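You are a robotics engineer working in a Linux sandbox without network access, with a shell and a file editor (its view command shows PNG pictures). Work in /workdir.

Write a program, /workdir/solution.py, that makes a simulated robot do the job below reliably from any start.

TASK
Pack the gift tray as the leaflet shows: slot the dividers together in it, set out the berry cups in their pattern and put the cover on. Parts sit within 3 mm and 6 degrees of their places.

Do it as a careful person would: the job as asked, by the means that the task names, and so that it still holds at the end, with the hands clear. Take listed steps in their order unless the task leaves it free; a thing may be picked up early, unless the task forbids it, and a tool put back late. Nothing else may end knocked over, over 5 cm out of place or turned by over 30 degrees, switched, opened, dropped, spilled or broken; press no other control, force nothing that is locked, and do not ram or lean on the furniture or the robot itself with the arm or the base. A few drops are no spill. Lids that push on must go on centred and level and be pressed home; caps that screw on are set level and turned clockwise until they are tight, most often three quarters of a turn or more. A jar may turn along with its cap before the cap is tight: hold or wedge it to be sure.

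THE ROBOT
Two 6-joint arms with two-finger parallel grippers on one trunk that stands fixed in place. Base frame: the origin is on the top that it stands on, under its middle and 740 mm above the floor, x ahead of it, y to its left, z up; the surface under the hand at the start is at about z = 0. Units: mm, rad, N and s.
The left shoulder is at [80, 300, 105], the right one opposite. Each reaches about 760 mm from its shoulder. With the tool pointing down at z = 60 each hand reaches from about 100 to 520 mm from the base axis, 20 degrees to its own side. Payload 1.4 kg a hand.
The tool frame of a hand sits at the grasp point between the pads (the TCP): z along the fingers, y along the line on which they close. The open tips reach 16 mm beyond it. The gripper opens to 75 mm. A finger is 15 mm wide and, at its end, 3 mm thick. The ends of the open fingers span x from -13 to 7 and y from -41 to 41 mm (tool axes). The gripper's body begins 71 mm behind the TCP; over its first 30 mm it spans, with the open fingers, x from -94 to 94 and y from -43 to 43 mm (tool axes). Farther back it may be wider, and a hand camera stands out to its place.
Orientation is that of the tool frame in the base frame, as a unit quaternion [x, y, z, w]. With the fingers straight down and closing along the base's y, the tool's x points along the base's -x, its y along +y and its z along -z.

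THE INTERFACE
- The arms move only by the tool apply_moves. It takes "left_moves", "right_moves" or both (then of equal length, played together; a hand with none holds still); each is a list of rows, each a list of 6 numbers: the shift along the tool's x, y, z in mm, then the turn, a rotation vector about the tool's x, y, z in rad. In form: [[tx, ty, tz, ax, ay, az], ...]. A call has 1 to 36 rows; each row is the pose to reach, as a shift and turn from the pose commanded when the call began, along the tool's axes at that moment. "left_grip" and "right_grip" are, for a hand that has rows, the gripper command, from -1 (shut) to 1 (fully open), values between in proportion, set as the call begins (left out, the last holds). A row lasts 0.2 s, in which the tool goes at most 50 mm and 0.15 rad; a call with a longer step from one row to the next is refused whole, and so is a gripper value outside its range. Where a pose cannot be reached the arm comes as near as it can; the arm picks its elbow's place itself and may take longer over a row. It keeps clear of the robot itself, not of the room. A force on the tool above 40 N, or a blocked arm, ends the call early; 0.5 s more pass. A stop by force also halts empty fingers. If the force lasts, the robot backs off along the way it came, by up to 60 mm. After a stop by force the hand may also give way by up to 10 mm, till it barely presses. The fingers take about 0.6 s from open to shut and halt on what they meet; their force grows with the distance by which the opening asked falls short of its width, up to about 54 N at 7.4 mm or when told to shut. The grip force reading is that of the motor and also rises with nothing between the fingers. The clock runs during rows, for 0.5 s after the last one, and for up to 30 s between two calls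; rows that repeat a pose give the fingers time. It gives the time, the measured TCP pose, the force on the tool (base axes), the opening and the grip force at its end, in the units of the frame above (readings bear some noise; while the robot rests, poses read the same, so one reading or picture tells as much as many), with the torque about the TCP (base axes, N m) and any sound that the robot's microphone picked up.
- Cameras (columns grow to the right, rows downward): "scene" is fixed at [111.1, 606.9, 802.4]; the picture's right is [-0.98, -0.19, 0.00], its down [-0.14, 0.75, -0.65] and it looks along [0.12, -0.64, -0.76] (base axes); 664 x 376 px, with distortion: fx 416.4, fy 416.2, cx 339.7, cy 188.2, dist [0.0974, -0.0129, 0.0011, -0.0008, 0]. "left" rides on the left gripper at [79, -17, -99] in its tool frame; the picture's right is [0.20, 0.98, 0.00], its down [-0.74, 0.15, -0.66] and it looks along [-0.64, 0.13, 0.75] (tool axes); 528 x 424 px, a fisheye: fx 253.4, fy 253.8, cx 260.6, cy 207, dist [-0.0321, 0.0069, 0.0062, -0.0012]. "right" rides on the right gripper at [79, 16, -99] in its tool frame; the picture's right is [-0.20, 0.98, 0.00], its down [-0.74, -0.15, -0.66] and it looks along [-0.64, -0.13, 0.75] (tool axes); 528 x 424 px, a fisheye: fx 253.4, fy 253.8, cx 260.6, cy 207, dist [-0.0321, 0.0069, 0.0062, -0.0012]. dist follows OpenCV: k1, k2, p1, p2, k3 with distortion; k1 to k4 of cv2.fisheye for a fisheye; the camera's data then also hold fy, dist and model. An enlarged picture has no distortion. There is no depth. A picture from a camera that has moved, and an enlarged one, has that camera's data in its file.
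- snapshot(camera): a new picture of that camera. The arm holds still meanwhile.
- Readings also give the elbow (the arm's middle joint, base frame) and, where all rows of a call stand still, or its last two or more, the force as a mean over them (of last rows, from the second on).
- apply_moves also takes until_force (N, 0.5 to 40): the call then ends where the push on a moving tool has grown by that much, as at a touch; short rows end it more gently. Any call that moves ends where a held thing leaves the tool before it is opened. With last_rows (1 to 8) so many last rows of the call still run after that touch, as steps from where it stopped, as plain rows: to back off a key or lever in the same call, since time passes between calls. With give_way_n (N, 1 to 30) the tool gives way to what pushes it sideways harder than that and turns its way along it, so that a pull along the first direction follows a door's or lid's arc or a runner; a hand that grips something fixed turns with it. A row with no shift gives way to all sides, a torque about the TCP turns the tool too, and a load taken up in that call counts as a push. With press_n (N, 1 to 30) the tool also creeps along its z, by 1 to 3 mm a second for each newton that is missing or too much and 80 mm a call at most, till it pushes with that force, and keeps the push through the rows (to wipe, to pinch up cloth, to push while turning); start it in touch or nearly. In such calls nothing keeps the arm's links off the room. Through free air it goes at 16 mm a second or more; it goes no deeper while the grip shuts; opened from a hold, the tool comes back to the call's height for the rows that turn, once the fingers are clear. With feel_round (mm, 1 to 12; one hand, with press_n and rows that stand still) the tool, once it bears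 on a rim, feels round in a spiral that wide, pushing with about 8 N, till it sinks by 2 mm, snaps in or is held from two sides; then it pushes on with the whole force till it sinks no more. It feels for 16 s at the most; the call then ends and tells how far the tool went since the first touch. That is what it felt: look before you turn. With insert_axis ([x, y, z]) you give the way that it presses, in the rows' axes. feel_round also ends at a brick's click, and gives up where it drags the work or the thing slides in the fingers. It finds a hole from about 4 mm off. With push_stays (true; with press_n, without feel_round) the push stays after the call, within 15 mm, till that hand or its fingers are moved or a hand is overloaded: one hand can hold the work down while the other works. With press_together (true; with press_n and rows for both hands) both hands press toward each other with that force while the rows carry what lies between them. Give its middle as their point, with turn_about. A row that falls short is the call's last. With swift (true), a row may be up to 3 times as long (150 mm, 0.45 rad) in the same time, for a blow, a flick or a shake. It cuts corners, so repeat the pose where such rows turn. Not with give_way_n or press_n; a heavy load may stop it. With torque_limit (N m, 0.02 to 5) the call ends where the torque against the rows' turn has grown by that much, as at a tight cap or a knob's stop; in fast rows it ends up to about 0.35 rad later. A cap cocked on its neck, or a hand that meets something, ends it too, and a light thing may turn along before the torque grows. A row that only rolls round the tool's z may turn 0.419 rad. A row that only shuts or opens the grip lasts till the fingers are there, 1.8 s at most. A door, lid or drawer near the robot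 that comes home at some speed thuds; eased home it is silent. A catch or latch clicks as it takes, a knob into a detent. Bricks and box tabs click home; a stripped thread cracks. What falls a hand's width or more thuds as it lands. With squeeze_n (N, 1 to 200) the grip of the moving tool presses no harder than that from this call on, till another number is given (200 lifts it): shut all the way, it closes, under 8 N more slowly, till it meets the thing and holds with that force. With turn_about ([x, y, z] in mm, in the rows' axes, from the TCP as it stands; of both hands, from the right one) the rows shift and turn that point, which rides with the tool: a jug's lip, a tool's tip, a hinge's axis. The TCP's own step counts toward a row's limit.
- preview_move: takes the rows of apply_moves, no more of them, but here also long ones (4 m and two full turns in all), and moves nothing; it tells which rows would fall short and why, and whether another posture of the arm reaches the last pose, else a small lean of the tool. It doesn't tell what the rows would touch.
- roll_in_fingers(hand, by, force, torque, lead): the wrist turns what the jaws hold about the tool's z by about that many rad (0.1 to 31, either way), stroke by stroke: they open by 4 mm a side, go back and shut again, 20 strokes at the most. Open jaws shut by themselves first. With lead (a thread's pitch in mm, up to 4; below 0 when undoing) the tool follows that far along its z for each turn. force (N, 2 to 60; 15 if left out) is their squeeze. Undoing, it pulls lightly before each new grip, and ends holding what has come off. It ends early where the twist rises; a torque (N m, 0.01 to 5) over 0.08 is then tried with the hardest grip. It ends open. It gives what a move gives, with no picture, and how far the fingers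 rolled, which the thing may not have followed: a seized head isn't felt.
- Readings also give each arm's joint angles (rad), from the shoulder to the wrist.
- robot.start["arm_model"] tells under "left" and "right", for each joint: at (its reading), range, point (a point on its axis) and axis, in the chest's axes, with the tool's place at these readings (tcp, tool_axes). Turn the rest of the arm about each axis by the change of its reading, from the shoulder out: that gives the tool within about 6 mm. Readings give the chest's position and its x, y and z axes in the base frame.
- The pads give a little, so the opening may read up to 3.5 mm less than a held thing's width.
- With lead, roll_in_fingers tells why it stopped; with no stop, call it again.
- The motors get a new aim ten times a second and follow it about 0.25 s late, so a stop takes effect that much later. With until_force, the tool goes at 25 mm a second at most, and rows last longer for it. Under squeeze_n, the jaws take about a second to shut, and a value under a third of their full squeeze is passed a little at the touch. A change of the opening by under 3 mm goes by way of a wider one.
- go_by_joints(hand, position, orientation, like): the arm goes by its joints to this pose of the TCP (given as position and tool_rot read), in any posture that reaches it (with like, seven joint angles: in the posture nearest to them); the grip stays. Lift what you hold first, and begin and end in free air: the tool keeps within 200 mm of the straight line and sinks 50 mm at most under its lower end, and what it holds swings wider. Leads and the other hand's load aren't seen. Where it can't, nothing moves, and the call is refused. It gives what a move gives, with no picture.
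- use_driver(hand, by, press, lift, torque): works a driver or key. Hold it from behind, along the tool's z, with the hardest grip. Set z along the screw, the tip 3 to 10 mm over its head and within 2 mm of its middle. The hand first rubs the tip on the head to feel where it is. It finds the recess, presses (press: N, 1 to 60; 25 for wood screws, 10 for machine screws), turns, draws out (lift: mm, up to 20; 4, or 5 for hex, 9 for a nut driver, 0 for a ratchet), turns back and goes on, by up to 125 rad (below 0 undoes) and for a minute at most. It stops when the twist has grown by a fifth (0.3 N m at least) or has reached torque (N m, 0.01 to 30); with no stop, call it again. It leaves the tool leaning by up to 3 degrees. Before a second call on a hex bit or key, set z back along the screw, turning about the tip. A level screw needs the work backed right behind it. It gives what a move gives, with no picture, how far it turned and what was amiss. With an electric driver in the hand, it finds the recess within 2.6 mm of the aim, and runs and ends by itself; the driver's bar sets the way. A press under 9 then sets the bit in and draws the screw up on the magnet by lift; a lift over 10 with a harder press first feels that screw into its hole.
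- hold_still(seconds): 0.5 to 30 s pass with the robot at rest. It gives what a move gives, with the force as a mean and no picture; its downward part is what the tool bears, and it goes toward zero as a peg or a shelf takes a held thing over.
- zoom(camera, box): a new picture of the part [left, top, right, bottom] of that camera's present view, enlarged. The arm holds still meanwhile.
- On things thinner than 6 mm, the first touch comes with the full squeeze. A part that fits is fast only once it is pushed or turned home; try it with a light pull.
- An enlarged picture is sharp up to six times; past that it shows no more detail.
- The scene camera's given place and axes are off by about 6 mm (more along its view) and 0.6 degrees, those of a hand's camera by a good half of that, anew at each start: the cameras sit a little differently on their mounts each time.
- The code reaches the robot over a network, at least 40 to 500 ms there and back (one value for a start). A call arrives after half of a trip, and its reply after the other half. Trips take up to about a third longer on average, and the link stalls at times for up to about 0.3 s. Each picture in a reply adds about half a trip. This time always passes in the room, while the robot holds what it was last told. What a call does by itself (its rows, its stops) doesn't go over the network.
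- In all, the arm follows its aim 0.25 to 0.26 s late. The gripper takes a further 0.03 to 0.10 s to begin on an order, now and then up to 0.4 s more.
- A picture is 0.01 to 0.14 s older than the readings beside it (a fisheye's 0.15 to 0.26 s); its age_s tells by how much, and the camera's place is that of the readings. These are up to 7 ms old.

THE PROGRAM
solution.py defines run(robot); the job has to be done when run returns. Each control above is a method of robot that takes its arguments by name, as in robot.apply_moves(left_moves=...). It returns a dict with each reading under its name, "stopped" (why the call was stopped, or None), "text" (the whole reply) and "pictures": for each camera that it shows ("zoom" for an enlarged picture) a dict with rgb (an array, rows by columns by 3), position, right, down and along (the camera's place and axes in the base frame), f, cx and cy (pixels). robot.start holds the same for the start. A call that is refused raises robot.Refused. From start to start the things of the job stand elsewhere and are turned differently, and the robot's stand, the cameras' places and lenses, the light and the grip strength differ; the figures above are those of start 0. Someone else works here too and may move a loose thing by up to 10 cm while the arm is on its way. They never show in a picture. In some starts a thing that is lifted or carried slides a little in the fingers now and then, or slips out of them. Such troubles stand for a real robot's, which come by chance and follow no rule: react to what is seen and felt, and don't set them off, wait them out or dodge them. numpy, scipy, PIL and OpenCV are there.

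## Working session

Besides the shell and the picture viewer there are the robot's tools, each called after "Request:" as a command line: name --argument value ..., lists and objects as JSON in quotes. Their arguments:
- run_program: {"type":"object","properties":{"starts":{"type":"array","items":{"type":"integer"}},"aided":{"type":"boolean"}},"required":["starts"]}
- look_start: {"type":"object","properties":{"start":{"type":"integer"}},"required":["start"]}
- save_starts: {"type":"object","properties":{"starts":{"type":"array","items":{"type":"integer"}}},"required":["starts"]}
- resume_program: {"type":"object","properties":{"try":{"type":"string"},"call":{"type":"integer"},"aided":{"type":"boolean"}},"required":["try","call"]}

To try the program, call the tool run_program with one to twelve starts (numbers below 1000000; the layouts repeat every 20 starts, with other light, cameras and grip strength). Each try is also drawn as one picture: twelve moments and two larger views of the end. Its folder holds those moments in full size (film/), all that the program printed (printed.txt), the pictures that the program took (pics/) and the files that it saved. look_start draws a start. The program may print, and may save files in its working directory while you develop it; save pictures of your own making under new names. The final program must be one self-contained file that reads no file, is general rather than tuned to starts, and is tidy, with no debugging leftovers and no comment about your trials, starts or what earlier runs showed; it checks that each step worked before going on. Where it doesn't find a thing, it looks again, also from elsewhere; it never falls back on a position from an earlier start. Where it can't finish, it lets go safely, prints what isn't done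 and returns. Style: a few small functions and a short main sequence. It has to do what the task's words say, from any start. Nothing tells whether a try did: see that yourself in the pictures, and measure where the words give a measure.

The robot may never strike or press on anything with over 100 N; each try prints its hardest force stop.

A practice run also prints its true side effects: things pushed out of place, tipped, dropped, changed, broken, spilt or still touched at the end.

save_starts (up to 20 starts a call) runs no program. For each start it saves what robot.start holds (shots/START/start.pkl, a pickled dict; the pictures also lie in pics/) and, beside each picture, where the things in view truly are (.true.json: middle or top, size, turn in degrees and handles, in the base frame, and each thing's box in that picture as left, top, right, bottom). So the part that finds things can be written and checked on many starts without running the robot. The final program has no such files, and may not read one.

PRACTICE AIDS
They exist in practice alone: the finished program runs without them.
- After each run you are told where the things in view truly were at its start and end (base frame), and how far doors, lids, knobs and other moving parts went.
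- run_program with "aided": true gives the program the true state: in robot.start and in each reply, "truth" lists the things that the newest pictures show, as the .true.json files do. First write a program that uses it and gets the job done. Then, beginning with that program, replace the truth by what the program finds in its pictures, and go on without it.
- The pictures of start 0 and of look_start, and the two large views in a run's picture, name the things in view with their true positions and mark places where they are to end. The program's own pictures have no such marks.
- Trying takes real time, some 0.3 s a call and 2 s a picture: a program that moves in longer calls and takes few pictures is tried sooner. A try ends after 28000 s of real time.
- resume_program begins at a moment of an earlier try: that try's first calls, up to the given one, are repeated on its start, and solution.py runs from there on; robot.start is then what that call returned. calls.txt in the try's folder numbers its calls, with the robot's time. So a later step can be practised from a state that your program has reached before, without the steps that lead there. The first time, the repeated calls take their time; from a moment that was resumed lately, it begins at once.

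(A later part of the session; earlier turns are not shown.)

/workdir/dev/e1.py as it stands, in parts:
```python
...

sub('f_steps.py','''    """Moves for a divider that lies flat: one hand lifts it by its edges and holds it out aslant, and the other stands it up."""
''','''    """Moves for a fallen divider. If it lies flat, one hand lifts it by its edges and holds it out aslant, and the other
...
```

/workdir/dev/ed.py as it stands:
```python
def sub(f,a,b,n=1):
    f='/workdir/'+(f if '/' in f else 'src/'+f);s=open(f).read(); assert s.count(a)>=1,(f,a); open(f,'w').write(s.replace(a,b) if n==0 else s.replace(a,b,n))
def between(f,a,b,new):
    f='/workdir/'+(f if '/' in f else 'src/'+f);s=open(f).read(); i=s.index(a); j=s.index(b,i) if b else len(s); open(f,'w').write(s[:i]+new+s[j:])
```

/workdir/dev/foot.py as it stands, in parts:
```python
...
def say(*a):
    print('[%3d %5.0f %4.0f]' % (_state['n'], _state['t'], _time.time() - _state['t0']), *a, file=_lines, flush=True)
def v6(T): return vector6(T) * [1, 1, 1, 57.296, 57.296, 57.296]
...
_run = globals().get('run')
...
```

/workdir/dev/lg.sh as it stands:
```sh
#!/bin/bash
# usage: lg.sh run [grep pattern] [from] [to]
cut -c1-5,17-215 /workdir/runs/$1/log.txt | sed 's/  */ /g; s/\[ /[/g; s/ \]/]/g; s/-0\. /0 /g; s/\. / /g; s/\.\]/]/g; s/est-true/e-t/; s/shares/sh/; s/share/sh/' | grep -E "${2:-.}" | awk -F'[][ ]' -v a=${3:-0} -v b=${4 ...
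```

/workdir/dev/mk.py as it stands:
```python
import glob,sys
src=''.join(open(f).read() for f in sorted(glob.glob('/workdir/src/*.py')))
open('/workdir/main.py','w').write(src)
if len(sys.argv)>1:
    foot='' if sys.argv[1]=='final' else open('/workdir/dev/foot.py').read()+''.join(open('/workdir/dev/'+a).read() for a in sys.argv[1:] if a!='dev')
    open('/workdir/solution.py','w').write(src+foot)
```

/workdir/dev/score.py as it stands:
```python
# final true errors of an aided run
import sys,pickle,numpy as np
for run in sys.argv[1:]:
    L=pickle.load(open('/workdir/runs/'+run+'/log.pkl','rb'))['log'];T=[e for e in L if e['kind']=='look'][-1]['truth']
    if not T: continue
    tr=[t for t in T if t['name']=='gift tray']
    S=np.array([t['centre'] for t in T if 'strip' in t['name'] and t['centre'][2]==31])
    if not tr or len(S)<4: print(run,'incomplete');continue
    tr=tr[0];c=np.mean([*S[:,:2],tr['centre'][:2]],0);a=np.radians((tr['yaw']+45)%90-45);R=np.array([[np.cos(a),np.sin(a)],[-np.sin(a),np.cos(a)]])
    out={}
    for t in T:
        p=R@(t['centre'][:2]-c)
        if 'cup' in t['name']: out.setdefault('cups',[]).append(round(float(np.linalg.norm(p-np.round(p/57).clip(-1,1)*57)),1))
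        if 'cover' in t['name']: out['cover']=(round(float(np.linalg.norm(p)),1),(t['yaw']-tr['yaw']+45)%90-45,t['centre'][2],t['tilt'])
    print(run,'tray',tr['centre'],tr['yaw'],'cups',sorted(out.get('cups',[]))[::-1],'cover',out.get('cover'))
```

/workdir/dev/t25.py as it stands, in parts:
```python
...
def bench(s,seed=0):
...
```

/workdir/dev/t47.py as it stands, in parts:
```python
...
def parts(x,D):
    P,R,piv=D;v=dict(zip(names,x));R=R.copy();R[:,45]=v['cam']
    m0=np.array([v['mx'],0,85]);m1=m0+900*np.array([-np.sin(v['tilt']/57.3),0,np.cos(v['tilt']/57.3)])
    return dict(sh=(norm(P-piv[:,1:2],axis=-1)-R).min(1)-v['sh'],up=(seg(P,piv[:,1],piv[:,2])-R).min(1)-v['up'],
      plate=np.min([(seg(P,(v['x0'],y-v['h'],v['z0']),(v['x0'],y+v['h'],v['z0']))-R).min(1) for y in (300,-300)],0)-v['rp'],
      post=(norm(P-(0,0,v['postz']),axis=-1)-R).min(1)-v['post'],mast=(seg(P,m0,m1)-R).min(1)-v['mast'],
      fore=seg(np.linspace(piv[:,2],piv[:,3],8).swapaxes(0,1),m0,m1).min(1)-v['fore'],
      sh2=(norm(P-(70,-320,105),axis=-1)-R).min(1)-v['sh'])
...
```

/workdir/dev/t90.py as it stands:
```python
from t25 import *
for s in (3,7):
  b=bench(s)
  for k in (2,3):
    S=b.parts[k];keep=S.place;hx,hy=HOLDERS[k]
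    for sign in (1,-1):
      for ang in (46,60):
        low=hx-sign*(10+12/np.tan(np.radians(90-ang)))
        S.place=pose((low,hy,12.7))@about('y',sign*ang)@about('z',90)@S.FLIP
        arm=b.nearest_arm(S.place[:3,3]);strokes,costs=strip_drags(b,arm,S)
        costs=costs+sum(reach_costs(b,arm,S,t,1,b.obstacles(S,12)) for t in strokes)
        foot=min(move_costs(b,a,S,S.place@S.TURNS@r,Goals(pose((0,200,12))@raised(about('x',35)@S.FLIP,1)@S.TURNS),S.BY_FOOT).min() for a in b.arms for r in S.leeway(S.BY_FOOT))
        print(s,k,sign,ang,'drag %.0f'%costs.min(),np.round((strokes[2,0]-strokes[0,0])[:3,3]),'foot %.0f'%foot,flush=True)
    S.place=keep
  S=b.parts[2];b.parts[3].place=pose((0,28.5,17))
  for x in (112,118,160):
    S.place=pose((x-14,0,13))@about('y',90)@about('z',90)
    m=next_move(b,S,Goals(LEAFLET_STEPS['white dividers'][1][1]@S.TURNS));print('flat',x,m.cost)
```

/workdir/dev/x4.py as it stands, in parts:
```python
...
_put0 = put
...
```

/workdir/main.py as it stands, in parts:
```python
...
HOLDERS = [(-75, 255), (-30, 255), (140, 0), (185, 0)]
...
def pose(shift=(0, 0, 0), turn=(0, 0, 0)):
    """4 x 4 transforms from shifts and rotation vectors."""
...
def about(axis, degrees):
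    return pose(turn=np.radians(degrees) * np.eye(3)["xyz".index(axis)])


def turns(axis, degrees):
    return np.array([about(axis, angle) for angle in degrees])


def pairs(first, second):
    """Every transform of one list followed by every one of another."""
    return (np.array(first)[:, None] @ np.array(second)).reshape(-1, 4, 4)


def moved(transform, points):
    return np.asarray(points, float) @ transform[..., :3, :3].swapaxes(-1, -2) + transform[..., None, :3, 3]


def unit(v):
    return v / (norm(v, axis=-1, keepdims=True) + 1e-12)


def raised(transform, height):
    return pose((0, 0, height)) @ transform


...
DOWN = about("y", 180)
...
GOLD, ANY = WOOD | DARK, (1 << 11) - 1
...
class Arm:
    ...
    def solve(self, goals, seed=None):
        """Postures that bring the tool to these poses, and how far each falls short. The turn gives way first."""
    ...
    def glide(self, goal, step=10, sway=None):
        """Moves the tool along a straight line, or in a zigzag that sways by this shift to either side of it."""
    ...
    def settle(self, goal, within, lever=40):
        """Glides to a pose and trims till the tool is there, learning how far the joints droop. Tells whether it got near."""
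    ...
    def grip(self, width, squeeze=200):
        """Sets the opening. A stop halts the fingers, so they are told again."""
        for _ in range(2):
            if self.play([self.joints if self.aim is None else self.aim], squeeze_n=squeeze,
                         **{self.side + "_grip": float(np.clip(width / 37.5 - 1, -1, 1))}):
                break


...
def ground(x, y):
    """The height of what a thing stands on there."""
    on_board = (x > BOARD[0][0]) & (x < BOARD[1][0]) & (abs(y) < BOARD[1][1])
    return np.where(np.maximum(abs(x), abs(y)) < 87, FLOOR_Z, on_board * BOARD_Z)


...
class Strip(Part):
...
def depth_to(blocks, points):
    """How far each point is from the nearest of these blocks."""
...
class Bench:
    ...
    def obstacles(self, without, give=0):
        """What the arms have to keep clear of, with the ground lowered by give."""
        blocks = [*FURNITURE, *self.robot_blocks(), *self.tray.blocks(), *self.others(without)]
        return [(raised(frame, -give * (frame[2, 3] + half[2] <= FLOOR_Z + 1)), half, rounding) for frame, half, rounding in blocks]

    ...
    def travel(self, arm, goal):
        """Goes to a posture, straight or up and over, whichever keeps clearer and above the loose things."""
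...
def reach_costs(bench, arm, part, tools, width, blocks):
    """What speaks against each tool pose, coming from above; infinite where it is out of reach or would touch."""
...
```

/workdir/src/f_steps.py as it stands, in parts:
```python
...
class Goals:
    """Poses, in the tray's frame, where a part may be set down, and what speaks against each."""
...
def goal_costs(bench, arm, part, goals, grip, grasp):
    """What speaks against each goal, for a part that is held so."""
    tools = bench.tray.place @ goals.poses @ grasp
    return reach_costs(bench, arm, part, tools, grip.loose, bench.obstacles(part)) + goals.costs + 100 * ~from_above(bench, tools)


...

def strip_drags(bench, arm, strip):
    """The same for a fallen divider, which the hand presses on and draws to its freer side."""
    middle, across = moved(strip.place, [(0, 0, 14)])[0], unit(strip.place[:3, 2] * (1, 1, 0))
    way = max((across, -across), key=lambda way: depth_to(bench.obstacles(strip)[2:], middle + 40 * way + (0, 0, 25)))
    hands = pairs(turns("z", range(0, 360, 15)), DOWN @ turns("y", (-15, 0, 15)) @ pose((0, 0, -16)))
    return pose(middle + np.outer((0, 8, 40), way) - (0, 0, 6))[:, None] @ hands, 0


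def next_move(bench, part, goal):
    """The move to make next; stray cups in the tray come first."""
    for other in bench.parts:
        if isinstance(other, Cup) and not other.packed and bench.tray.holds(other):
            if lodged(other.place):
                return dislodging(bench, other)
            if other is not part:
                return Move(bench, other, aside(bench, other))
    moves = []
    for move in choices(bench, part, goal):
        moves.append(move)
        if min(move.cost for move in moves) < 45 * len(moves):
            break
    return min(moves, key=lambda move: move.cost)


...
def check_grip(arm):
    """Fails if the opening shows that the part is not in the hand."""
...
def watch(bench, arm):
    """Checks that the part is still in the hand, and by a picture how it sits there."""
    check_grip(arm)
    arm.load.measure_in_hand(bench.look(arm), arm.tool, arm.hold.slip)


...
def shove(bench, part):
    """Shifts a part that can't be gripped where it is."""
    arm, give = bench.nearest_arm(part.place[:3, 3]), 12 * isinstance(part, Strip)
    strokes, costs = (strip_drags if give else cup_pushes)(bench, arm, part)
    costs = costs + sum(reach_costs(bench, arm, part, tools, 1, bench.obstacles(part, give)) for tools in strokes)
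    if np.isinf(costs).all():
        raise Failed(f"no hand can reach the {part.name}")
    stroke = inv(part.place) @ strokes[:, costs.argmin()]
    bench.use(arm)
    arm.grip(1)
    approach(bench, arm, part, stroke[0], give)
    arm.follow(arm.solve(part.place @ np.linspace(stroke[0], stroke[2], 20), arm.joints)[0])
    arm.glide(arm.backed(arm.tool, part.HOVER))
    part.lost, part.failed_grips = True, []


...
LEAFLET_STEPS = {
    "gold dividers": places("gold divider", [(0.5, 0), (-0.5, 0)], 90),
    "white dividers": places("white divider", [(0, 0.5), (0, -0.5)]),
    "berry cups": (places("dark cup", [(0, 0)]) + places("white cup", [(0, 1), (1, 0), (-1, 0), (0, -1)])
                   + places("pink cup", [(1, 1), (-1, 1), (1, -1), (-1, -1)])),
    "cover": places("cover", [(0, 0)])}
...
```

Request:
run_program --starts '[2003,2007,120,121,123,124,126,127,131,133,134,135]' --aided true

```text
start 2003: the program ran to its end; ended at 1099 s after 462 calls; force stops 0; side effects: none; picture: runs/031_start2003/film.png
truly, at the start (base frame, mm): divider strip middle [215.0, 35.0, 26.0], turned -90.0 degrees; divider strip middle [260.0, 35.0, 26.0], turned -90.0 degrees; divider strip middle [430.0, -220.0, 26.0], turned -90.0 degrees; divider strip middle [475.0, -220.0, 26.0], turned -90.0 degrees; berry cup middle [305.0, -513.0, 37.0], turned -11.0 degrees; berry cup middle [479.0, -398.0, 37.0], turned -110.0 degrees; berry cup middle [337.0, -581.0, 37.0], turned 120.0 degrees; berry cup middle [145.0, -512.0, 25.0], turned -71.0 degrees; berry cup middle [130.0, -181.0, 25.0], turned -157.0 degrees; berry cup middle [186.0, -608.0, 25.0], turned -57.0 degrees; berry cup middle [456.0, -643.0, 19.0], turned 138.0 degrees;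 berry cup middle [313.0, -420.0, 37.0], turned -134.0 degrees; berry cup middle [229.0, -503.0, 37.0], turned 24.0 degrees; gift cover middle [382.0, 131.0, 56.0], turned -3.0 degrees; truffle middle [300.0, 488.0, 8.0], turned 126.0 degrees; truffle middle [200.0, 483.0, 8.0], turned 36.0 degrees
truly, at the end (base frame, mm): divider strip middle [319.0, -220.0, 31.0], turned -90.0 degrees; divider strip middle [262.0, -221.0, 31.0], turned -90.0 degrees; divider strip middle [413.0, -220.0, 20.0], turned -90.0 degrees; divider strip middle [290.0, -192.0, 31.0], turned -180.0 degrees; berry cup middle [305.0, -513.0, 37.0], turned -11.0 degrees; berry cup middle [479.0, -398.0, 37.0], turned -110.0 degrees; berry cup middle [337.0, -581.0, 37.0], turned 120.0 degrees; berry cup middle [145.0, -512.0, 25.0], turned -71.0 degrees; berry cup middle [130.0, -181.0, 25.0], turned -157.0 degrees; berry cup middle [186.0, -608.0, 25.0], turned -57.0 degrees; berry cup middle [456.0, -643.0, 19.0], turned 138.0 degrees; berry cup middle [313.0, -420.0, 37.0], turned -134.0 degrees; berry cup middle [229.0, -503.0, 37.0], turned 24.0 degrees; gift cover middle [382.0, 131.0, 56.0], turned -3.0 degrees; gift tray middle [290.0, -221.0, 29.0], turned -90.0 degrees; gift tray parts board middle [340.0, -220.0, 12.0], turned -90.0 degrees
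Not done: white dividers (the white divider is not in its place).

start 2007: the program ran to its end; ended at 686 s after 341 calls; force stops 0; side effects: none; picture: runs/031_start2007/film.png
truly, at the start (base frame, mm): divider strip middle [215.0, 435.0, 26.0], turned -90.0 degrees; divider strip middle [260.0, 435.0, 26.0], turned -90.0 degrees; divider strip middle [430.0, 180.0, 26.0], turned -90.0 degrees; divider strip middle [475.0, 180.0, 26.0], turned -90.0 degrees; berry cup middle [132.0, -30.0, 25.0], turned 77.0 degrees; berry cup middle [415.0, -224.0, 25.0], turned 102.0 degrees; berry cup middle [363.0, -53.0, 37.0], turned 165.0 degrees; berry cup middle [452.0, -133.0, 37.0], turned -150.0 degrees; berry cup middle [269.0, -119.0, 37.0], turned 57.0 degrees; berry cup middle [289.0, -30.0, 37.0], turned 101.0 degrees; berry cup middle [203.0, -136.0, 37.0], turned 8.0 degrees; berry cup middle [307.0, -228.0, 25.0], turned 124.0 degrees; gift cover middle [456.0, 516.0, 53.0], turned 80.0 degrees; gift tray parts board middle [340.0, 180.0, 12.0], turned -90.0 degrees; gift tray middle [290.0, 180.0, 29.0], turned -90.0 degrees; gift tray leaflet middle [618.0, 158.0, 133.0], turned -90.0 degrees
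truly, at the end (base frame, mm): divider strip middle [261.0, 181.0, 31.0], turned -90.0 degrees; divider strip middle [318.0, 181.0, 31.0], turned 90.0 degrees; divider strip middle [289.0, 209.0, 31.0], turned 0.0 degrees; divider strip middle [290.0, 152.0, 31.0], turned 180.0 degrees; berry cup middle [132.0, -30.0, 25.0], turned 77.0 degrees; berry cup middle [415.0, -224.0, 25.0], turned 102.0 degrees; berry cup middle [363.0, -53.0, 37.0], turned 165.0 degrees; berry cup middle [452.0, -133.0, 37.0], turned -150.0 degrees; berry cup middle [144.0, 213.0, 25.0], turned -85.0 degrees; berry cup middle [269.0, -119.0, 37.0], turned 57.0 degrees; berry cup middle [289.0, -30.0, 37.0], turned 101.0 degrees; berry cup middle [203.0, -136.0, 37.0], turned 8.0 degrees; berry cup middle [307.0, -228.0, 25.0], turned 124.0 degrees; gift cover middle [456.0, 517.0, 53.0], turned 79.0 degrees; gift tray middle [289.0, 181.0, 29.0], turned -90.0 degrees; gift tray parts board middle [340.0, 180.0, 12.0], turned -90.0 degrees

start 120: the program ran to its end; ended at 721 s after 417 calls; force stops 0; side effects: none; picture: runs/031_start120/film.png
truly, at the start (base frame, mm): divider strip middle [215.0, 235.0, 26.0], turned -90.0 degrees; divider strip middle [260.0, 235.0, 26.0], turned -90.0 degrees; divider strip middle [430.0, -20.0, 26.0], turned -90.0 degrees; divider strip middle [475.0, -20.0, 26.0], turned -90.0 degrees; berry cup middle [355.0, -273.0, 37.0], turned -34.0 degrees; berry cup middle [420.0, -167.0, 37.0], turned -131.0 degrees; berry cup middle [156.0, -227.0, 25.0], turned -162.0 degrees; berry cup middle [201.0, -410.0, 25.0], turned -115.0 degrees; berry cup middle [491.0, -286.0, 37.0], turned -167.0 degrees; berry cup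 middle [138.0, -69.0, 25.0], turned -30.0 degrees; berry cup middle [310.0, -185.0, 37.0], turned 172.0 degrees; berry cup middle [377.0, -408.0, 25.0], turned -124.0 degrees; berry cup middle [430.0, -262.0, 37.0], turned 99.0 degrees; gift cover middle [400.0, 235.0, 56.0], turned -90.0 degrees; gift tray parts board middle [340.0, -20.0, 12.0], turned -90.0 degrees; gift tray middle [290.0, -20.0, 29.0], turned -90.0 degrees
truly, at the end (base frame, mm): divider strip middle [263.0, -20.0, 31.0], turned -90.0 degrees; divider strip middle [320.0, -20.0, 31.0], turned -90.0 degrees; divider strip middle [291.0, 8.0, 31.0], turned 0.0 degrees; divider strip middle [291.0, -49.0, 31.0], turned 0.0 degrees; berry cup middle [348.0, 37.0, 42.0], turned -47.0 degrees; berry cup middle [290.0, -78.0, 42.0], turned 169.0 degrees; berry cup middle [234.0, -77.0, 42.0], turned -12.0 degrees; berry cup middle [347.0, -21.0, 42.0], turned 20.0 degrees; berry cup middle [291.0, -20.0, 42.0], turned -102.0 degrees; berry cup middle [291.0, 36.0, 42.0], turned 165.0 degrees; berry cup middle [234.0, 37.0, 42.0], turned -157.0 degrees; berry cup middle [233.0, -21.0, 42.0], turned 101.0 degrees; berry cup middle [347.0, -78.0, 42.0], turned 54.0 degrees; gift cover middle [291.0, -21.0, 61.0], turned -90.0 degrees

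start 121: the program ran to its end; ended at 619 s after 380 calls; force stops 0; side effects: none; picture: runs/031_start121/film.png
truly, at the start (base frame, mm): divider strip middle [215.0, 435.0, 26.0], turned -90.0 degrees; divider strip middle [260.0, 435.0, 26.0], turned -90.0 degrees; divider strip middle [430.0, 180.0, 26.0], turned -90.0 degrees; divider strip middle [475.0, 180.0, 26.0], turned -90.0 degrees; berry cup middle [138.0, 105.0, 25.0], turned 8.0 degrees; berry cup middle [327.0, -154.0, 37.0], turned 92.0 degrees; berry cup middle [220.0, -94.0, 37.0], turned 14.0 degrees; berry cup middle [458.0, -182.0, 37.0], turned 21.0 degrees; berry cup middle [135.0, 41.0, 25.0], turned -34.0 degrees; berry cup middle [387.0, -228.0, 25.0], turned -170.0 degrees; berry cup middle [462.0, -113.0, 37.0], turned -136.0 degrees; berry cup middle [149.0, -154.0, 25.0], turned -96.0 degrees; berry cup middle [349.0, -64.0, 37.0], turned -64.0 degrees; gift cover middle [400.0, 435.0, 56.0], turned -90.0 degrees; gift tray parts board middle [340.0, 180.0, 12.0], turned -90.0 degrees; gift tray middle [290.0, 180.0, 29.0], turned -90.0 degrees
truly, at the end (base frame, mm): divider strip middle [262.0, 180.0, 31.0], turned 90.0 degrees; divider strip middle [319.0, 180.0, 31.0], turned 90.0 degrees; divider strip middle [290.0, 209.0, 31.0], turned 0.0 degrees; divider strip middle [290.0, 151.0, 31.0], turned 180.0 degrees; berry cup middle [347.0, 237.0, 42.0], turned 83.0 degrees; berry cup middle [345.0, 180.0, 42.0], turned 77.0 degrees; berry cup middle [232.0, 237.0, 42.0], turned 119.0 degrees; berry cup middle [289.0, 122.0, 42.0], turned 22.0 degrees; berry cup middle [289.0, 181.0, 42.0], turned 57.0 degrees; berry cup middle [233.0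, 179.0, 42.0], turned -140.0 degrees; berry cup middle [234.0, 122.0, 42.0], turned -120.0 degrees; berry cup middle [289.0, 237.0, 42.0], turned -82.0 degrees; berry cup middle [347.0, 123.0, 42.0], turned -63.0 degrees; gift cover middle [291.0, 180.0, 61.0], turned -180.0 degrees; gift tray middle [290.0, 180.0, 29.0], turned -90.0 degrees; gift tray parts board middle [340.0, 180.0, 12.0], turned -90.0 degrees

start 123: the program ran to its end; ended at 806 s after 486 calls; force stops 0; side effects: none; picture: runs/031_start123/film.png
truly, at the start (base frame, mm): divider strip middle [215.0, 35.0, 26.0], turned -90.0 degrees; divider strip middle [260.0, 35.0, 26.0], turned -90.0 degrees; divider strip middle [430.0, -220.0, 26.0], turned -90.0 degrees; divider strip middle [475.0, -220.0, 26.0], turned -90.0 degrees; berry cup middle [305.0, -513.0, 37.0], turned -11.0 degrees; berry cup middle [479.0, -398.0, 37.0], turned -110.0 degrees; berry cup middle [337.0, -581.0, 37.0], turned 120.0 degrees; berry cup middle [145.0, -512.0, 25.0], turned -71.0 degrees; berry cup middle [130.0, -181.0, 25.0], turned -157.0 degrees; berry cup middle [186.0, -608.0, 25.0], turned -57.0 degrees; berry cup middle [456.0, -643.0, 19.0], turned 138.0 degrees; berry cup middle [313.0, -420.0, 37.0], turned -134.0 degrees; berry cup middle [229.0, -503.0, 37.0], turned 24.0 degrees; gift cover middle [382.0, 131.0, 56.0], turned -3.0 degrees; truffle middle [300.0, 488.0, 8.0], turned 126.0 degrees; truffle middle [200.0, 483.0, 8.0], turned 36.0 degrees
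truly, at the end (base frame, mm): divider strip middle [320.0, -221.0, 31.0], turned -90.0 degrees; divider strip middle [263.0, -221.0, 31.0], turned -90.0 degrees; divider strip middle [291.0, -193.0, 31.0], turned 0.0 degrees; divider strip middle [291.0, -250.0, 31.0], turned 0.0 degrees; berry cup middle [235.0, -164.0, 42.0], turned 170.0 degrees; berry cup middle [234.0, -221.0, 42.0], turned -154.0 degrees; berry cup middle [348.0, -278.0, 42.0], turned 120.0 degrees; berry cup middle [292.0, -165.0, 42.0], turned 80.0 degrees; berry cup middle [291.0, -222.0, 42.0], turned -37.0 degrees; berry cup middle [293.0, -278.0, 42.0], turned -10.0 degrees; berry cup middle [234.0, -277.0, 42.0], turned 146.0 degrees; berry cup middle [349.0, -222.0, 42.0], turned -150.0 degrees; berry cup middle [347.0, -164.0, 42.0], turned 24.0 degrees; gift cover middle [292.0, -221.0, 61.0], turned 0.0 degrees; gift tray middle [291.0, -221.0, 29.0], turned -90.0 degrees; gift tray parts board middle [340.0, -220.0, 12.0], turned -90.0 degrees

start 124: the program ran to its end; ended at 825 s after 478 calls; force stops 0; side effects: none; picture: runs/031_start124/film.png
truly, at the start (base frame, mm): divider strip middle [215.0, 435.0, 26.0], turned -90.0 degrees; divider strip middle [260.0, 435.0, 26.0], turned -90.0 degrees; divider strip middle [430.0, 180.0, 26.0], turned -90.0 degrees; divider strip middle [475.0, 180.0, 26.0], turned -90.0 degrees; berry cup middle [463.0, -35.0, 37.0], turned -119.0 degrees; berry cup middle [145.0, 32.0, 25.0], turned -150.0 degrees; berry cup middle [135.0, 184.0, 25.0], turned -40.0 degrees; berry cup middle [286.0, -112.0, 37.0], turned -73.0 degrees; berry cup middle [142.0, -54.0, 25.0], turned -32.0 degrees; berry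 cup middle [217.0, -234.0, 21.0], turned 166.0 degrees; berry cup middle [314.0, -252.0, 19.0], turned -5.0 degrees; berry cup middle [382.0, -213.0, 25.0], turned -25.0 degrees; berry cup middle [214.0, -79.0, 37.0], turned 150.0 degrees; gift cover middle [400.0, 435.0, 56.0], turned -90.0 degrees; gift tray parts board middle [340.0, 180.0, 12.0], turned -90.0 degrees; gift tray middle [290.0, 180.0, 29.0], turned -90.0 degrees
truly, at the end (base frame, mm): divider strip middle [261.0, 180.0, 31.0], turned 90.0 degrees; divider strip middle [318.0, 180.0, 31.0], turned 90.0 degrees; divider strip middle [290.0, 208.0, 31.0], turned 180.0 degrees; divider strip middle [290.0, 151.0, 31.0], turned 180.0 degrees; berry cup middle [348.0, 123.0, 42.0], turned -104.0 degrees; berry cup middle [291.0, 236.0, 42.0], turned -180.0 degrees; berry cup middle [233.0, 237.0, 42.0], turned -85.0 degrees; berry cup middle [348.0, 179.0, 42.0], turned -60.0 degrees; berry cup middle [290.0, 180.0, 42.0], turned -174.0 degrees; berry cup middle [290.0, 123.0, 42.0], turned -112.0 degrees; berry cup middle [235.0, 123.0, 42.0], turned 117.0 degrees; berry cup middle [234.0, 179.0, 42.0], turned -73.0 degrees; berry cup middle [347.0, 235.0, 42.0], turned 165.0 degrees; gift cover middle [291.0, 180.0, 61.0], turned -90.0 degrees; gift tray middle [290.0, 180.0, 29.0], turned -90.0 degrees; gift tray parts board middle [340.0, 180.0, 12.0], turned -90.0 degrees

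start 126: the program ran to its end; ended at 788 s after 497 calls; force stops 0; side effects: none; picture: runs/031_start126/film.png
truly, at the start (base frame, mm): divider strip middle [215.0, 335.0, 26.0], turned -90.0 degrees; divider strip middle [260.0, 335.0, 26.0], turned -90.0 degrees; divider strip middle [430.0, 80.0, 26.0], turned -90.0 degrees; divider strip middle [475.0, 80.0, 26.0], turned -90.0 degrees; berry cup middle [456.0, -81.0, 37.0], turned -71.0 degrees; berry cup middle [295.0, -152.0, 37.0], turned -127.0 degrees; berry cup middle [182.0, -147.0, 37.0], turned 111.0 degrees; berry cup middle [256.0, -329.0, 25.0], turned 36.0 degrees; berry cup middle [121.0, 165.0, 25.0], turned 50.0 degrees; berry cup middle [155.0, -82.0, 25.0], turned 18.0 degrees; berry cup middle [401.0, -206.0, 37.0], turned -151.0 degrees; berry cup middle [194.0, -239.0, 37.0], turned -138.0 degrees; berry cup middle [492.0, -189.0, 37.0], turned 75.0 degrees; gift cover middle [387.0, 390.0, 56.0], turned -105.0 degrees; gift tray parts board middle [340.0, 80.0, 12.0], turned -90.0 degrees; gift tray middle [290.0, 80.0, 29.0], turned -90.0 degrees
truly, at the end (base frame, mm): divider strip middle [319.0, 81.0, 31.0], turned 90.0 degrees; divider strip middle [262.0, 81.0, 31.0], turned -90.0 degrees; divider strip middle [290.0, 109.0, 31.0], turned 0.0 degrees; divider strip middle [291.0, 53.0, 31.0], turned 0.0 degrees; berry cup middle [234.0, 25.0, 42.0], turned 34.0 degrees; berry cup middle [348.0, 82.0, 42.0], turned 67.0 degrees; berry cup middle [347.0, 138.0, 42.0], turned 126.0 degrees; berry cup middle [234.0, 81.0, 42.0], turned 126.0 degrees; berry cup middle [291.0, 81.0, 42.0], turned -113.0 degrees; berry cup middle [289.0, 139.0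, 42.0], turned 48.0 degrees; berry cup middle [233.0, 138.0, 42.0], turned -122.0 degrees; berry cup middle [290.0, 24.0, 42.0], turned -168.0 degrees; berry cup middle [347.0, 24.0, 42.0], turned 105.0 degrees; gift cover middle [291.0, 81.0, 61.0], turned -180.0 degrees; truffle middle [300.0, 788.0, 8.0], turned 126.0 degrees; gift tray middle [290.0, 81.0, 29.0], turned -90.0 degrees

start 127: the program ran to its end; ended at 691 s after 423 calls; force stops 0; side effects: none; picture: runs/031_start127/film.png
truly, at the start (base frame, mm): divider strip middle [215.0, 435.0, 26.0], turned -90.0 degrees; divider strip middle [260.0, 435.0, 26.0], turned -90.0 degrees; divider strip middle [430.0, 180.0, 26.0], turned -90.0 degrees; divider strip middle [475.0, 180.0, 26.0], turned -90.0 degrees; berry cup middle [132.0, -30.0, 25.0], turned 77.0 degrees; berry cup middle [415.0, -224.0, 25.0], turned 102.0 degrees; berry cup middle [363.0, -53.0, 37.0], turned 165.0 degrees; berry cup middle [452.0, -133.0, 37.0], turned -150.0 degrees; berry cup middle [269.0, -119.0, 37.0], turned 57.0 degrees; berry cup middle [289.0, -30.0, 37.0], turned 101.0 degrees; berry cup middle [203.0, -136.0, 37.0], turned 8.0 degrees; berry cup middle [307.0, -228.0, 25.0], turned 124.0 degrees; gift cover middle [456.0, 516.0, 53.0], turned 80.0 degrees; gift tray parts board middle [340.0, 180.0, 12.0], turned -90.0 degrees; gift tray middle [290.0, 180.0, 29.0], turned -90.0 degrees; gift tray leaflet middle [618.0, 158.0, 133.0], turned -90.0 degrees
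truly, at the end (base frame, mm): divider strip middle [261.0, 180.0, 31.0], turned 90.0 degrees; divider strip middle [318.0, 180.0, 31.0], turned 90.0 degrees; divider strip middle [290.0, 208.0, 31.0], turned 0.0 degrees; divider strip middle [290.0, 151.0, 31.0], turned 180.0 degrees; berry cup middle [345.0, 124.0, 42.0], turned 179.0 degrees; berry cup middle [290.0, 125.0, 42.0], turned 102.0 degrees; berry cup middle [232.0, 237.0, 42.0], turned 15.0 degrees; berry cup middle [232.0, 182.0, 42.0], turned -121.0 degrees; berry cup middle [288.0, 180.0, 42.0], turned -40.0 degrees; berry cup middle [290.0, 236.0, 42.0], turned 58.0 degrees; berry cup middle [346.0, 238.0, 42.0], turned -169.0 degrees; berry cup middle [346.0, 181.0, 42.0], turned 37.0 degrees; berry cup middle [232.0, 124.0, 42.0], turned -44.0 degrees; gift cover middle [290.0, 180.0, 61.0], turned 90.0 degrees; gift tray middle [289.0, 180.0, 29.0], turned -90.0 degrees; gift tray parts board middle [340.0, 180.0, 12.0], turned -90.0 degrees

start 131: the program ran to its end; ended at 772 s after 432 calls; force stops 0; side effects: none; picture: runs/031_start131/film.png
truly, at the start (base frame, mm): divider strip middle [215.0, 435.0, 26.0], turned -90.0 degrees; divider strip middle [260.0, 435.0, 26.0], turned -90.0 degrees; divider strip middle [430.0, 180.0, 26.0], turned -90.0 degrees; divider strip middle [475.0, 180.0, 26.0], turned -90.0 degrees; berry cup middle [113.0, 18.0, 19.0], turned 94.0 degrees; berry cup middle [469.0, 4.0, 37.0], turned 40.0 degrees; berry cup middle [237.0, 43.0, 37.0], turned 73.0 degrees; berry cup middle [316.0, -109.0, 37.0], turned -84.0 degrees; berry cup middle [131.0, -142.0, 25.0], turned -83.0 degrees; berry cup middle [472.0, -95.0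, 37.0], turned 137.0 degrees; berry cup middle [412.0, -181.0, 37.0], turned -55.0 degrees; berry cup middle [326.0, -2.0, 37.0], turned -95.0 degrees; berry cup middle [326.0, -229.0, 25.0], turned -113.0 degrees; gift cover middle [380.0, 469.0, 56.0], turned -85.0 degrees; gift tray parts board middle [340.0, 180.0, 12.0], turned -90.0 degrees; gift tray middle [290.0, 180.0, 29.0], turned -90.0 degrees
truly, at the end (base frame, mm): divider strip middle [319.0, 180.0, 31.0], turned 90.0 degrees; divider strip middle [262.0, 180.0, 31.0], turned 90.0 degrees; divider strip middle [290.0, 208.0, 31.0], turned 0.0 degrees; divider strip middle [291.0, 151.0, 31.0], turned -180.0 degrees; berry cup middle [234.0, 122.0, 42.0], turned 30.0 degrees; berry cup middle [234.0, 179.0, 42.0], turned 116.0 degrees; berry cup middle [347.0, 236.0, 42.0], turned 89.0 degrees; berry cup middle [347.0, 180.0, 42.0], turned -68.0 degrees; berry cup middle [289.0, 179.0, 42.0], turned -68.0 degrees; berry cup middle [290.0, 122.0, 42.0], turned 151.0 degrees; berry cup middle [233.0, 237.0, 42.0], turned -116.0 degrees; berry cup middle [291.0, 236.0, 42.0], turned -95.0 degrees; berry cup middle [349.0, 124.0, 42.0], turned -84.0 degrees; gift cover middle [291.0, 179.0, 61.0], turned -90.0 degrees; gift tray middle [290.0, 180.0, 29.0], turned -90.0 degrees; gift tray parts board middle [340.0, 180.0, 12.0], turned -90.0 degrees

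start 133: the program ran to its end; ended at 737 s after 395 calls; force stops 0; side effects: none; picture: runs/031_start133/film.png
truly, at the start (base frame, mm): divider strip middle [215.0, 335.0, 26.0], turned -90.0 degrees; divider strip middle [260.0, 335.0, 26.0], turned -90.0 degrees; divider strip middle [430.0, 80.0, 26.0], turned -90.0 degrees; divider strip middle [475.0, 80.0, 26.0], turned -90.0 degrees; berry cup middle [119.0, -77.0, 19.0], turned 54.0 degrees; berry cup middle [445.0, -315.0, 25.0], turned -101.0 degrees; berry cup middle [148.0, 14.0, 25.0], turned 99.0 degrees; berry cup middle [297.0, -158.0, 37.0], turned 146.0 degrees; berry cup middle [150.0, 169.0, 25.0], turned -37.0 degrees; berry cup middle [443.0, -250.0, 37.0], turned -11.0 degrees; berry cup middle [287.0, -246.0, 37.0], turned -52.0 degrees; berry cup middle [410.0, -58.0, 37.0], turned 158.0 degrees; berry cup middle [471.0, -122.0, 37.0], turned 166.0 degrees; gift cover middle [396.0, 290.0, 56.0], turned 89.0 degrees; gift tray parts board middle [340.0, 80.0, 12.0], turned -90.0 degrees; gift tray middle [290.0, 80.0, 29.0], turned -90.0 degrees
truly, at the end (base frame, mm): divider strip middle [261.0, 80.0, 31.0], turned 90.0 degrees; divider strip middle [318.0, 80.0, 31.0], turned 90.0 degrees; divider strip middle [290.0, 108.0, 31.0], turned 0.0 degrees; divider strip middle [290.0, 51.0, 31.0], turned -180.0 degrees; berry cup middle [232.0, 22.0, 42.0], turned -11.0 degrees; berry cup middle [289.0, 24.0, 42.0], turned 140.0 degrees; berry cup middle [347.0, 136.0, 42.0], turned -51.0 degrees; berry cup middle [348.0, 80.0, 42.0], turned 161.0 degrees; berry cup middle [290.0, 79.0, 42.0], turned -67.0 degrees; berry cup middle [233.0, 80.0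, 42.0], turned -11.0 degrees; berry cup middle [233.0, 136.0, 42.0], turned -6.0 degrees; berry cup middle [291.0, 138.0, 42.0], turned 157.0 degrees; berry cup middle [347.0, 23.0, 42.0], turned -164.0 degrees; gift cover middle [291.0, 80.0, 61.0], turned 90.0 degrees; truffle middle [200.0, 783.0, 8.0], turned 36.0 degrees; gift tray middle [290.0, 80.0, 29.0], turned -90.0 degrees

start 134: the program ran to its end; ended at 752 s after 435 calls; force stops 0; side effects: none; picture: runs/031_start134/film.png
truly, at the start (base frame, mm): divider strip middle [215.0, 435.0, 26.0], turned -90.0 degrees; divider strip middle [260.0, 435.0, 26.0], turned -90.0 degrees; divider strip middle [430.0, 180.0, 26.0], turned -90.0 degrees; divider strip middle [475.0, 180.0, 26.0], turned -90.0 degrees; berry cup middle [307.0, -96.0, 37.0], turned 28.0 degrees; berry cup middle [123.0, 56.0, 25.0], turned -174.0 degrees; berry cup middle [307.0, 32.0, 37.0], turned -59.0 degrees; berry cup middle [127.0, -137.0, 25.0], turned 2.0 degrees; berry cup middle [323.0, 326.0, 37.0], turned -137.0 degrees; berry cup middle [361.0, -212.0, 25.0], turned 135.0 degrees; berry cup middle [455.0, -57.0, 37.0], turned 42.0 degrees; berry cup middle [150.0, -26.0, 25.0], turned -51.0 degrees; berry cup middle [431.0, -220.0, 21.0], turned 11.0 degrees; gift cover middle [435.0, 533.0, 54.0], turned 162.0 degrees; gift tray parts board middle [340.0, 180.0, 12.0], turned -90.0 degrees; gift tray middle [290.0, 180.0, 29.0], turned -90.0 degrees
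truly, at the end (base frame, mm): divider strip middle [261.0, 181.0, 31.0], turned 90.0 degrees; divider strip middle [318.0, 181.0, 31.0], turned 90.0 degrees; divider strip middle [290.0, 209.0, 31.0], turned 180.0 degrees; divider strip middle [290.0, 152.0, 31.0], turned 180.0 degrees; berry cup middle [233.0, 238.0, 42.0], turned -167.0 degrees; berry cup middle [291.0, 239.0, 42.0], turned -54.0 degrees; berry cup middle [347.0, 237.0, 42.0], turned -59.0 degrees; berry cup middle [232.0, 181.0, 42.0], turned 17.0 degrees; berry cup middle [291.0, 181.0, 42.0], turned 179.0 degrees; berry cup middle [290.0, 124.0, 42.0], turned 120.0 degrees; berry cup middle [347.0, 125.0, 42.0], turned 57.0 degrees; berry cup middle [347.0, 181.0, 42.0], turned -97.0 degrees; berry cup middle [234.0, 124.0, 42.0], turned 140.0 degrees; gift cover middle [291.0, 180.0, 61.0], turned 180.0 degrees; gift tray middle [290.0, 181.0, 29.0], turned -90.0 degrees; gift tray parts board middle [340.0, 180.0, 12.0], turned -90.0 degrees

start 135: the program ran to its end; ended at 901 s after 544 calls; force stops 0; side effects: none; picture: runs/031_start135/film.png
truly, at the start (base frame, mm): divider strip middle [215.0, 435.0, 26.0], turned -90.0 degrees; divider strip middle [260.0, 435.0, 26.0], turned -90.0 degrees; divider strip middle [430.0, 180.0, 26.0], turned -90.0 degrees; divider strip middle [475.0, 180.0, 26.0], turned -90.0 degrees; berry cup middle [240.0, -107.0, 37.0], turned -153.0 degrees; berry cup middle [152.0, 10.0, 25.0], turned -131.0 degrees; berry cup middle [116.0, -64.0, 19.0], turned -76.0 degrees; berry cup middle [143.0, 142.0, 25.0], turned 26.0 degrees; berry cup middle [455.0, -84.0, 37.0], turned 86.0 degrees; berry cup middle [307.0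, -110.0, 37.0], turned 165.0 degrees; berry cup middle [311.0, 33.0, 37.0], turned -37.0 degrees; berry cup middle [475.0, 50.0, 37.0], turned -55.0 degrees; berry cup middle [417.0, -15.0, 37.0], turned 94.0 degrees; gift cover middle [397.0, 534.0, 56.0], turned -105.0 degrees; gift tray parts board middle [340.0, 180.0, 12.0], turned -90.0 degrees; gift tray middle [290.0, 180.0, 29.0], turned -90.0 degrees
truly, at the end (base frame, mm): divider strip middle [318.0, 181.0, 31.0], turned 90.0 degrees; divider strip middle [261.0, 181.0, 31.0], turned 90.0 degrees; divider strip middle [289.0, 209.0, 31.0], turned 0.0 degrees; divider strip middle [289.0, 152.0, 31.0], turned 180.0 degrees; berry cup middle [233.0, 238.0, 42.0], turned -63.0 degrees; berry cup middle [345.0, 181.0, 42.0], turned -86.0 degrees; berry cup middle [232.0, 125.0, 42.0], turned -56.0 degrees; berry cup middle [290.0, 237.0, 42.0], turned -4.0 degrees; berry cup middle [289.0, 180.0, 42.0], turned 58.0 degrees; berry cup middle [290.0, 125.0, 42.0], turned 165.0 degrees; berry cup middle [345.0, 239.0, 42.0], turned -8.0 degrees; berry cup middle [233.0, 181.0, 42.0], turned -39.0 degrees; berry cup middle [346.0, 124.0, 42.0], turned -177.0 degrees; gift cover middle [290.0, 181.0, 61.0], turned -180.0 degrees; gift tray middle [289.0, 181.0, 29.0], turned -90.0 degrees; gift tray parts board middle [340.0, 180.0, 12.0], turned -90.0 degrees
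```

```bash
cd /workdir/dev; python score.py 031_start120 031_start121 031_start123 031_start124 031_start126 031_start127 031_start131 031_start133 031_start134 031_start135 2>&1 | cut -c1-200; ./lg.sh 031_start2003 'FIND white|SHOVE|!!' | cut -c1-150 | awk 'NR<=40'; ./lg.sh 031_start2007 'FIND white|SHOVE|!!' | cut -c1-150
```

```text
031_start120 tray [291.0, -20.0, 29.0] -90.0 cups [1.4, 1.4, 1.4, 1.4, 0.8, 0.3, 0.3, 0.3, 0.3] cover (0.8, 0.0, 61.0, 0)
031_start121 tray [290.0, 180.0, 29.0] -90.0 cups [2.2, 1.6, 1.6, 1.3, 1.2, 1.2, 1.0, 0.2, 0.2] cover (0.8, 0.0, 61.0, 0)
031_start123 tray [291.0, -221.0, 29.0] -90.0 cups [1.8, 1.2, 1.2, 1.1, 1.1, 0.8, 0.8, 0.3, 0.3] cover (0.8, 0.0, 61.0, 0)
031_start124 tray [290.0, 180.0, 29.0] -90.0 cups [2.2, 1.8, 1.4, 1.4, 1.4, 1.2, 0.3, 0.3, 0.3] cover (1.2, 0.0, 61.0, 0)
031_start126 tray [290.0, 81.0, 29.0] -90.0 cups [1.7, 1.2, 1.2, 0.6, 0.6, 0.4, 0.4, 0.4, 0.4] cover (0.6, 0.0, 61.0, 0)
031_start127 tray [289.0, 180.0, 29.0] -90.0 cups [2.3, 2.2, 2.0, 1.6, 1.3, 1.3, 1.3, 0.9, 0.6] cover (0.4, 0.0, 61.0, 0)
031_start131 tray [290.0, 180.0, 29.0] -90.0 cups [2.0, 1.6, 1.0, 1.0, 1.0, 0.9, 0.9, 0.4, 0.4] cover (1.0, 0.0, 61.0, 0)
031_start133 tray [290.0, 80.0, 29.0] -90.0 cups [1.7, 1.4, 1.2, 1.1, 0.8, 0.8, 0.8, 0.3, 0.3] cover (1.2, 0.0, 61.0, 0)
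031_start134 tray [290.0, 181.0, 29.0] -90.0 cups [1.7, 1.2, 1.2, 1.2, 0.8, 0.8, 0.3, 0.3, 0.3] cover (1.4, 0.0, 61.0, 0)
031_start135 tray [289.0, 181.0, 29.0] -90.0 cups [1.7, 1.4, 1.2, 1.2, 1.1, 0.8, 0.8, 0.8, 0.3] cover (0.8, 0.0, 61.0, 0)
[206 FIND white divider ok lean 123 [134.9 -1.2 28.7 -92.9 -92.9 50.3] e-t [0.14 -0.23 1.03] tilt 123 yaw -90.0
[212 FIND white divider ok lean 123 [135.1 -1.1 28.7 -93.1 -92.7 50.7] e-t [0.34 -0.12 1.06] tilt 123 yaw -90.0
[232 FIND white divider ok lean 121 [195.5 0.5 25.4 91.2 91.1 52.1] e-t [0.51 0.5 0.31] tilt 120 yaw -90.0
[261 FIND white divider ok lean 91 [128.3 -290.4 13.9 -85.6 35.6 -35.2] e-t [0.22 -0.5 0.72] tilt 90 yaw 135.0
[325 FIND white divider ok lean 123 [134.9 -1.4 28.7 -93 -92.9 50.3] e-t [0.14 -0.4 1.05] tilt 123 yaw -90.0
[331 FIND white divider ok lean 123 [135 -1.1 28.5 -92.9 -92.5 50.7] e-t [0.24 -0.12 0.92] tilt 123 yaw -90.0
[331 SHOVE white divider [135 -1 29 -93 -93 51]
[348 FIND white divider ok lean 123 [134.9 -0.9 28.6 -92.7 -92.7 50.5] e-t [0.09 0.13 1.04] tilt 123 yaw -90.0
[354 FIND white divider ok lean 123 [135 -0.8 28.6 -93 -92.6 50.7] e-t [0.2 0.19 1.04] tilt 123 yaw -90.0
[360 FIND white divider ok lean 123 [135 -0.8 28.5 -93 -92.6 50.7] e-t [0.26 0.15 0.87] tilt 123 yaw -90.0
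[360 SHOVE white divider [135 -1 28 -93 -93 51]
[377 FIND white divider ok lean 122 [134.8 -0.9 28.2 -92.2 -92.2 51] e-t [-0.08 0.14 0.81] tilt 122 yaw -90.0
[383 FIND white divider ok lean 123 [134.8 -0.7 28.4 -92.7 -92.4 50.9] e-t [-0.02 0.32 0.89] tilt 122 yaw -90.0
[389 FIND white divider ok lean 122 [134.9 -0.6 28.2 -92.6 -92.2 51] e-t [0.06 0.38 0.74] tilt 122 yaw -90.0
[389 SHOVE white divider [135 -1 28 -93 -92 51]
[405 FIND white divider ok lean 122 [134.7 -0.6 28.5 -92.5 -92.3 51.1] e-t [-0.13 0.34 1.04] tilt 122 yaw -90.0
[411 FIND white divider ok lean 123 [134.7 -0.3 28.5 -92.9 -92.4 51] e-t [-0.08 0.62 0.94] tilt 122 yaw -90.0
[417 FIND white divider ok lean 122 [134.7 -0.4 28.3 -92.6 -92.3 51] e-t [-0.08 0.59 0.82] tilt 122 yaw -90.0
[417 SHOVE white divider [135 0 28 -93 -92 51]
[433 FIND white divider ok lean 123 [134.7 -0.4 28.3 -92.6 -92.4 50.9] e-t [-0.14 -0.44 0.81] tilt 122 yaw -90.0
[439 FIND white divider ok lean 123 [134.8 -0.2 28.5 -93 -92.4 50.9] e-t [0 -0.2 0.89] tilt 122 yaw -90.0
[445 FIND white divider ok lean 123 [134.8 -0.3 28.4 -92.7 -92.4 50.9] e-t [-0.04 -0.32 0.82] tilt 122 yaw -90.0
[445 SHOVE white divider [135 0 28 -93 -92 51]
[461 FIND white divider ok lean 123 [134.6 -0.2 28.7 -92.6 -92.6 50.6] e-t [-0.17 -0.16 1.14] tilt 122 yaw -90.0
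[100 !! apply_moves stopped in row 6 (left hand): the held thing left the tool; the commanded pose is now the measured one []
[194 FIND white divider ok lean 0 [140.7 -4.4 13.2 0 0.1 -90] e-t [-0.32 -0.48 1.16] tilt 0 yaw -90.0
[235 FIND white divider ok lean 126 [189.6 4.4 29.1 94.7 94.6 48.6] e-t [0.01 -0.57 -0.09] tilt 126 yaw -90.0
[263 FIND white divider ok lean 90 [104.5 149.9 13.9 -90.3 0.3 -0.7] e-t [0.67 -0.11 0.83] tilt 90 yaw -1.0
```

```bash
cd /workdir/dev; python mk.py; cat > t91.py <<'E'
from t25 import *
for s in (3,0,6,7):
  b=bench(s)
  for k in (2,3):
    S=b.parts[k];keep=S.place;hx,hy=HOLDERS[k];row=[]
    for ang in (46,58):
        low=hx-(10+12/np.tan(np.radians(90-ang)))
        S.place=pose((low,hy,12.7))@about('y',ang)@about('z',90)@S.FLIP
        for roll in (25,35):
          tips=pose((0,0,11));rolls=tips@turns('x',(-roll,roll))@inv(tips)
          for ts in ((-22,-11,0,15),(-45,-35,30,40)):
            poses=S.FLIP@pairs([pose((x, 0, z)) for x in (-75,-35,0,35,75) for z in (24,)],DOWN @ turns("y", ts) @ pose((0, 0, -10)))
            tools=pairs(pairs(S.place@S.TURNS,rolls),poses)
            n=sum(np.isfinite(reach_costs(b,a,S,tools,14,b.obstacles(S))).sum() for a in b.arms)
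            row.append('%d/%d/%d:%d'%(ang,roll,ts[0],n))
    print(s,k,*row,flush=True);S.place=keep
E
python t91.py
```

```text
3 2 46/25/-22:0 46/25/-45:2 46/35/-22:25 46/35/-45:14 58/25/-22:0 58/25/-45:0 58/35/-22:0 58/35/-45:0
3 3 46/25/-22:0 46/25/-45:0 46/35/-22:2 46/35/-45:7 58/25/-22:0 58/25/-45:0 58/35/-22:0 58/35/-45:0
0 2 46/25/-22:0 46/25/-45:7 46/35/-22:7 46/35/-45:13 58/25/-22:0 58/25/-45:0 58/35/-22:0 58/35/-45:5
0 3 46/25/-22:0 46/25/-45:0 46/35/-22:1 46/35/-45:12 58/25/-22:0 58/25/-45:0 58/35/-22:0 58/35/-45:0
6 2 46/25/-22:0 46/25/-45:14 46/35/-22:12 46/35/-45:21 58/25/-22:0 58/25/-45:0 58/35/-22:0 58/35/-45:10
6 3 46/25/-22:0 46/25/-45:0 46/35/-22:3 46/35/-45:15 58/25/-22:0 58/25/-45:0 58/35/-22:0 58/35/-45:0
7 2 46/25/-22:0 46/25/-45:5 46/35/-22:20 46/35/-45:18 58/25/-22:0 58/25/-45:0 58/35/-22:0 58/35/-45:4
7 3 46/25/-22:0 46/25/-45:0 46/35/-22:3 46/35/-45:10 58/25/-22:0 58/25/-45:0 58/35/-22:0 58/35/-45:0
```

```bash
cd /workdir/dev; python - <<'E'
from ed import *
between('f_steps.py','def strip_drags(','def next_move(','''def strip_pushes(bench, arm, strip):
    """The same for a fallen divider, which the tips push by its edge to its freer side. If it leans, that brings it more upright."""
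    x, y, _ = moved(strip.place, [(0, 0, 14)])[0]
    across = unit(strip.place[:3, 2] * (1, 1, 0))
    way = max((across, -across), key=lambda way: depth_to(bench.obstacles(strip)[2:], (x, y, 40) + 40 * way))
    hands = pose(turn=(0, 0, np.arctan2(way[1], way[0]))) @ pairs(turns("z", (90, 270)), DOWN @ turns("y", (-15, 0, 15)) @ pose((0, 0, -16)))
    return pose((x, y, ground(x, y) - 4) + np.outer((-20, -10, 0), way))[:, None] @ hands, 0


''')
sub('f_steps.py','(strip_drags if give','(strip_pushes if give')
E
cat > x6.py <<'E'

# experiment (starts >= 3000): stand each divider where it falls awkwardly: white ones against their holders, gold ones by the tray
_trial5 = trial
def trial(robot):
    start = int(_os.getcwd().split('start')[-1]); rng = np.random.RandomState(start)
    if start < 3000: return _trial5(robot)
    def put1(bench, arm, goals):
        part = arm.load
        if hasattr(part, 'dropped') or not isinstance(part, Strip): return _put0(bench, arm, goals)
        part.dropped = True
        if part.colour == GOLD:
            ats = pose((rng.uniform(-20, 20), 97 + 28 + rng.uniform(3, 12), 14)) @ about('x', 9) @ part.TURNS
        else:
            ats = pose((HOLDERS[bench.parts.index(part)][0] - rng.uniform(21, 29), 0, 14)) @ about('y', 9) @ about('z', 90) @ part.TURNS
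        costs = goal_costs(bench, arm, part, Goals(ats), arm.hold, inv(part.in_hand))
        at = ats[costs.argmin()]
        say('DROP', part.name, costs.round(), v6(at).round())
        if np.isinf(costs).all(): return _put0(bench, arm, goals)
        bench.travel(arm, arm.solve((raised(at, 40) @ inv(part.in_hand))[None], arm.joints)[0][0])
        watch(bench, arm)
        arm.settle(raised(at, 15) @ inv(part.in_hand), 1.2)
        arm.settle(at @ inv(part.in_hand), 1.2)
        arm.grip(16)
        arm.glide(raised(arm.tool, 30))
        part.in_hand = inv(arm.tool) @ at
        arm.hold = Strip.GRIP
        check_grip(arm)
    globals()['put'] = put1
    del LEAFLET_STEPS['berry cups'], LEAFLET_STEPS['cover']
    _run(robot)
E
python mk.py; sed -i 's/strip_drags/strip_pushes/' t90.py; python t90.py | head -9; python mk.py dev x4.py x5.py x6.py
```

```text
3 2 1 46 drag 13 [20.  0.  0.] foot inf
3 2 1 60 drag 18 [20.  0.  0.] foot inf
3 2 -1 46 drag 17 [-20.   0.   0.] foot 43
3 2 -1 60 drag inf [-20.   0.   0.] foot 49
3 3 1 46 drag 17 [20.  0.  0.] foot inf
3 3 1 60 drag inf [20.  0.  0.] foot inf
3 3 -1 46 drag 16 [-20.   0.   0.] foot 43
3 3 -1 60 drag 23 [-20.   0.   0.] foot 49
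flat 112 infTraceback (most recent call last):
  File "/workdir/dev/t90.py", line 13, in <module>
    print(s,k,sign,ang,'drag %.0f'%costs.min(),np.round((strokes[2,0]-strokes[0,0])[:3,3]),'foot %.0f'%foot,flush=True)
    ~~~~~^^^^^^^^^^^^^^^^^^^^^^^^^^^^^^^^^^^^^^^^^^^^^^^^^^^^^^^^^^^^^^^^^^^^^^^^^^^^^^^^^^^^^^^^^^^^^^^^^^^^^^^^^^^^^^
BrokenPipeError: [Errno 32] Broken pipe
Exception ignored on flushing sys.stdout:
BrokenPipeError: [Errno 32] Broken pipe
```

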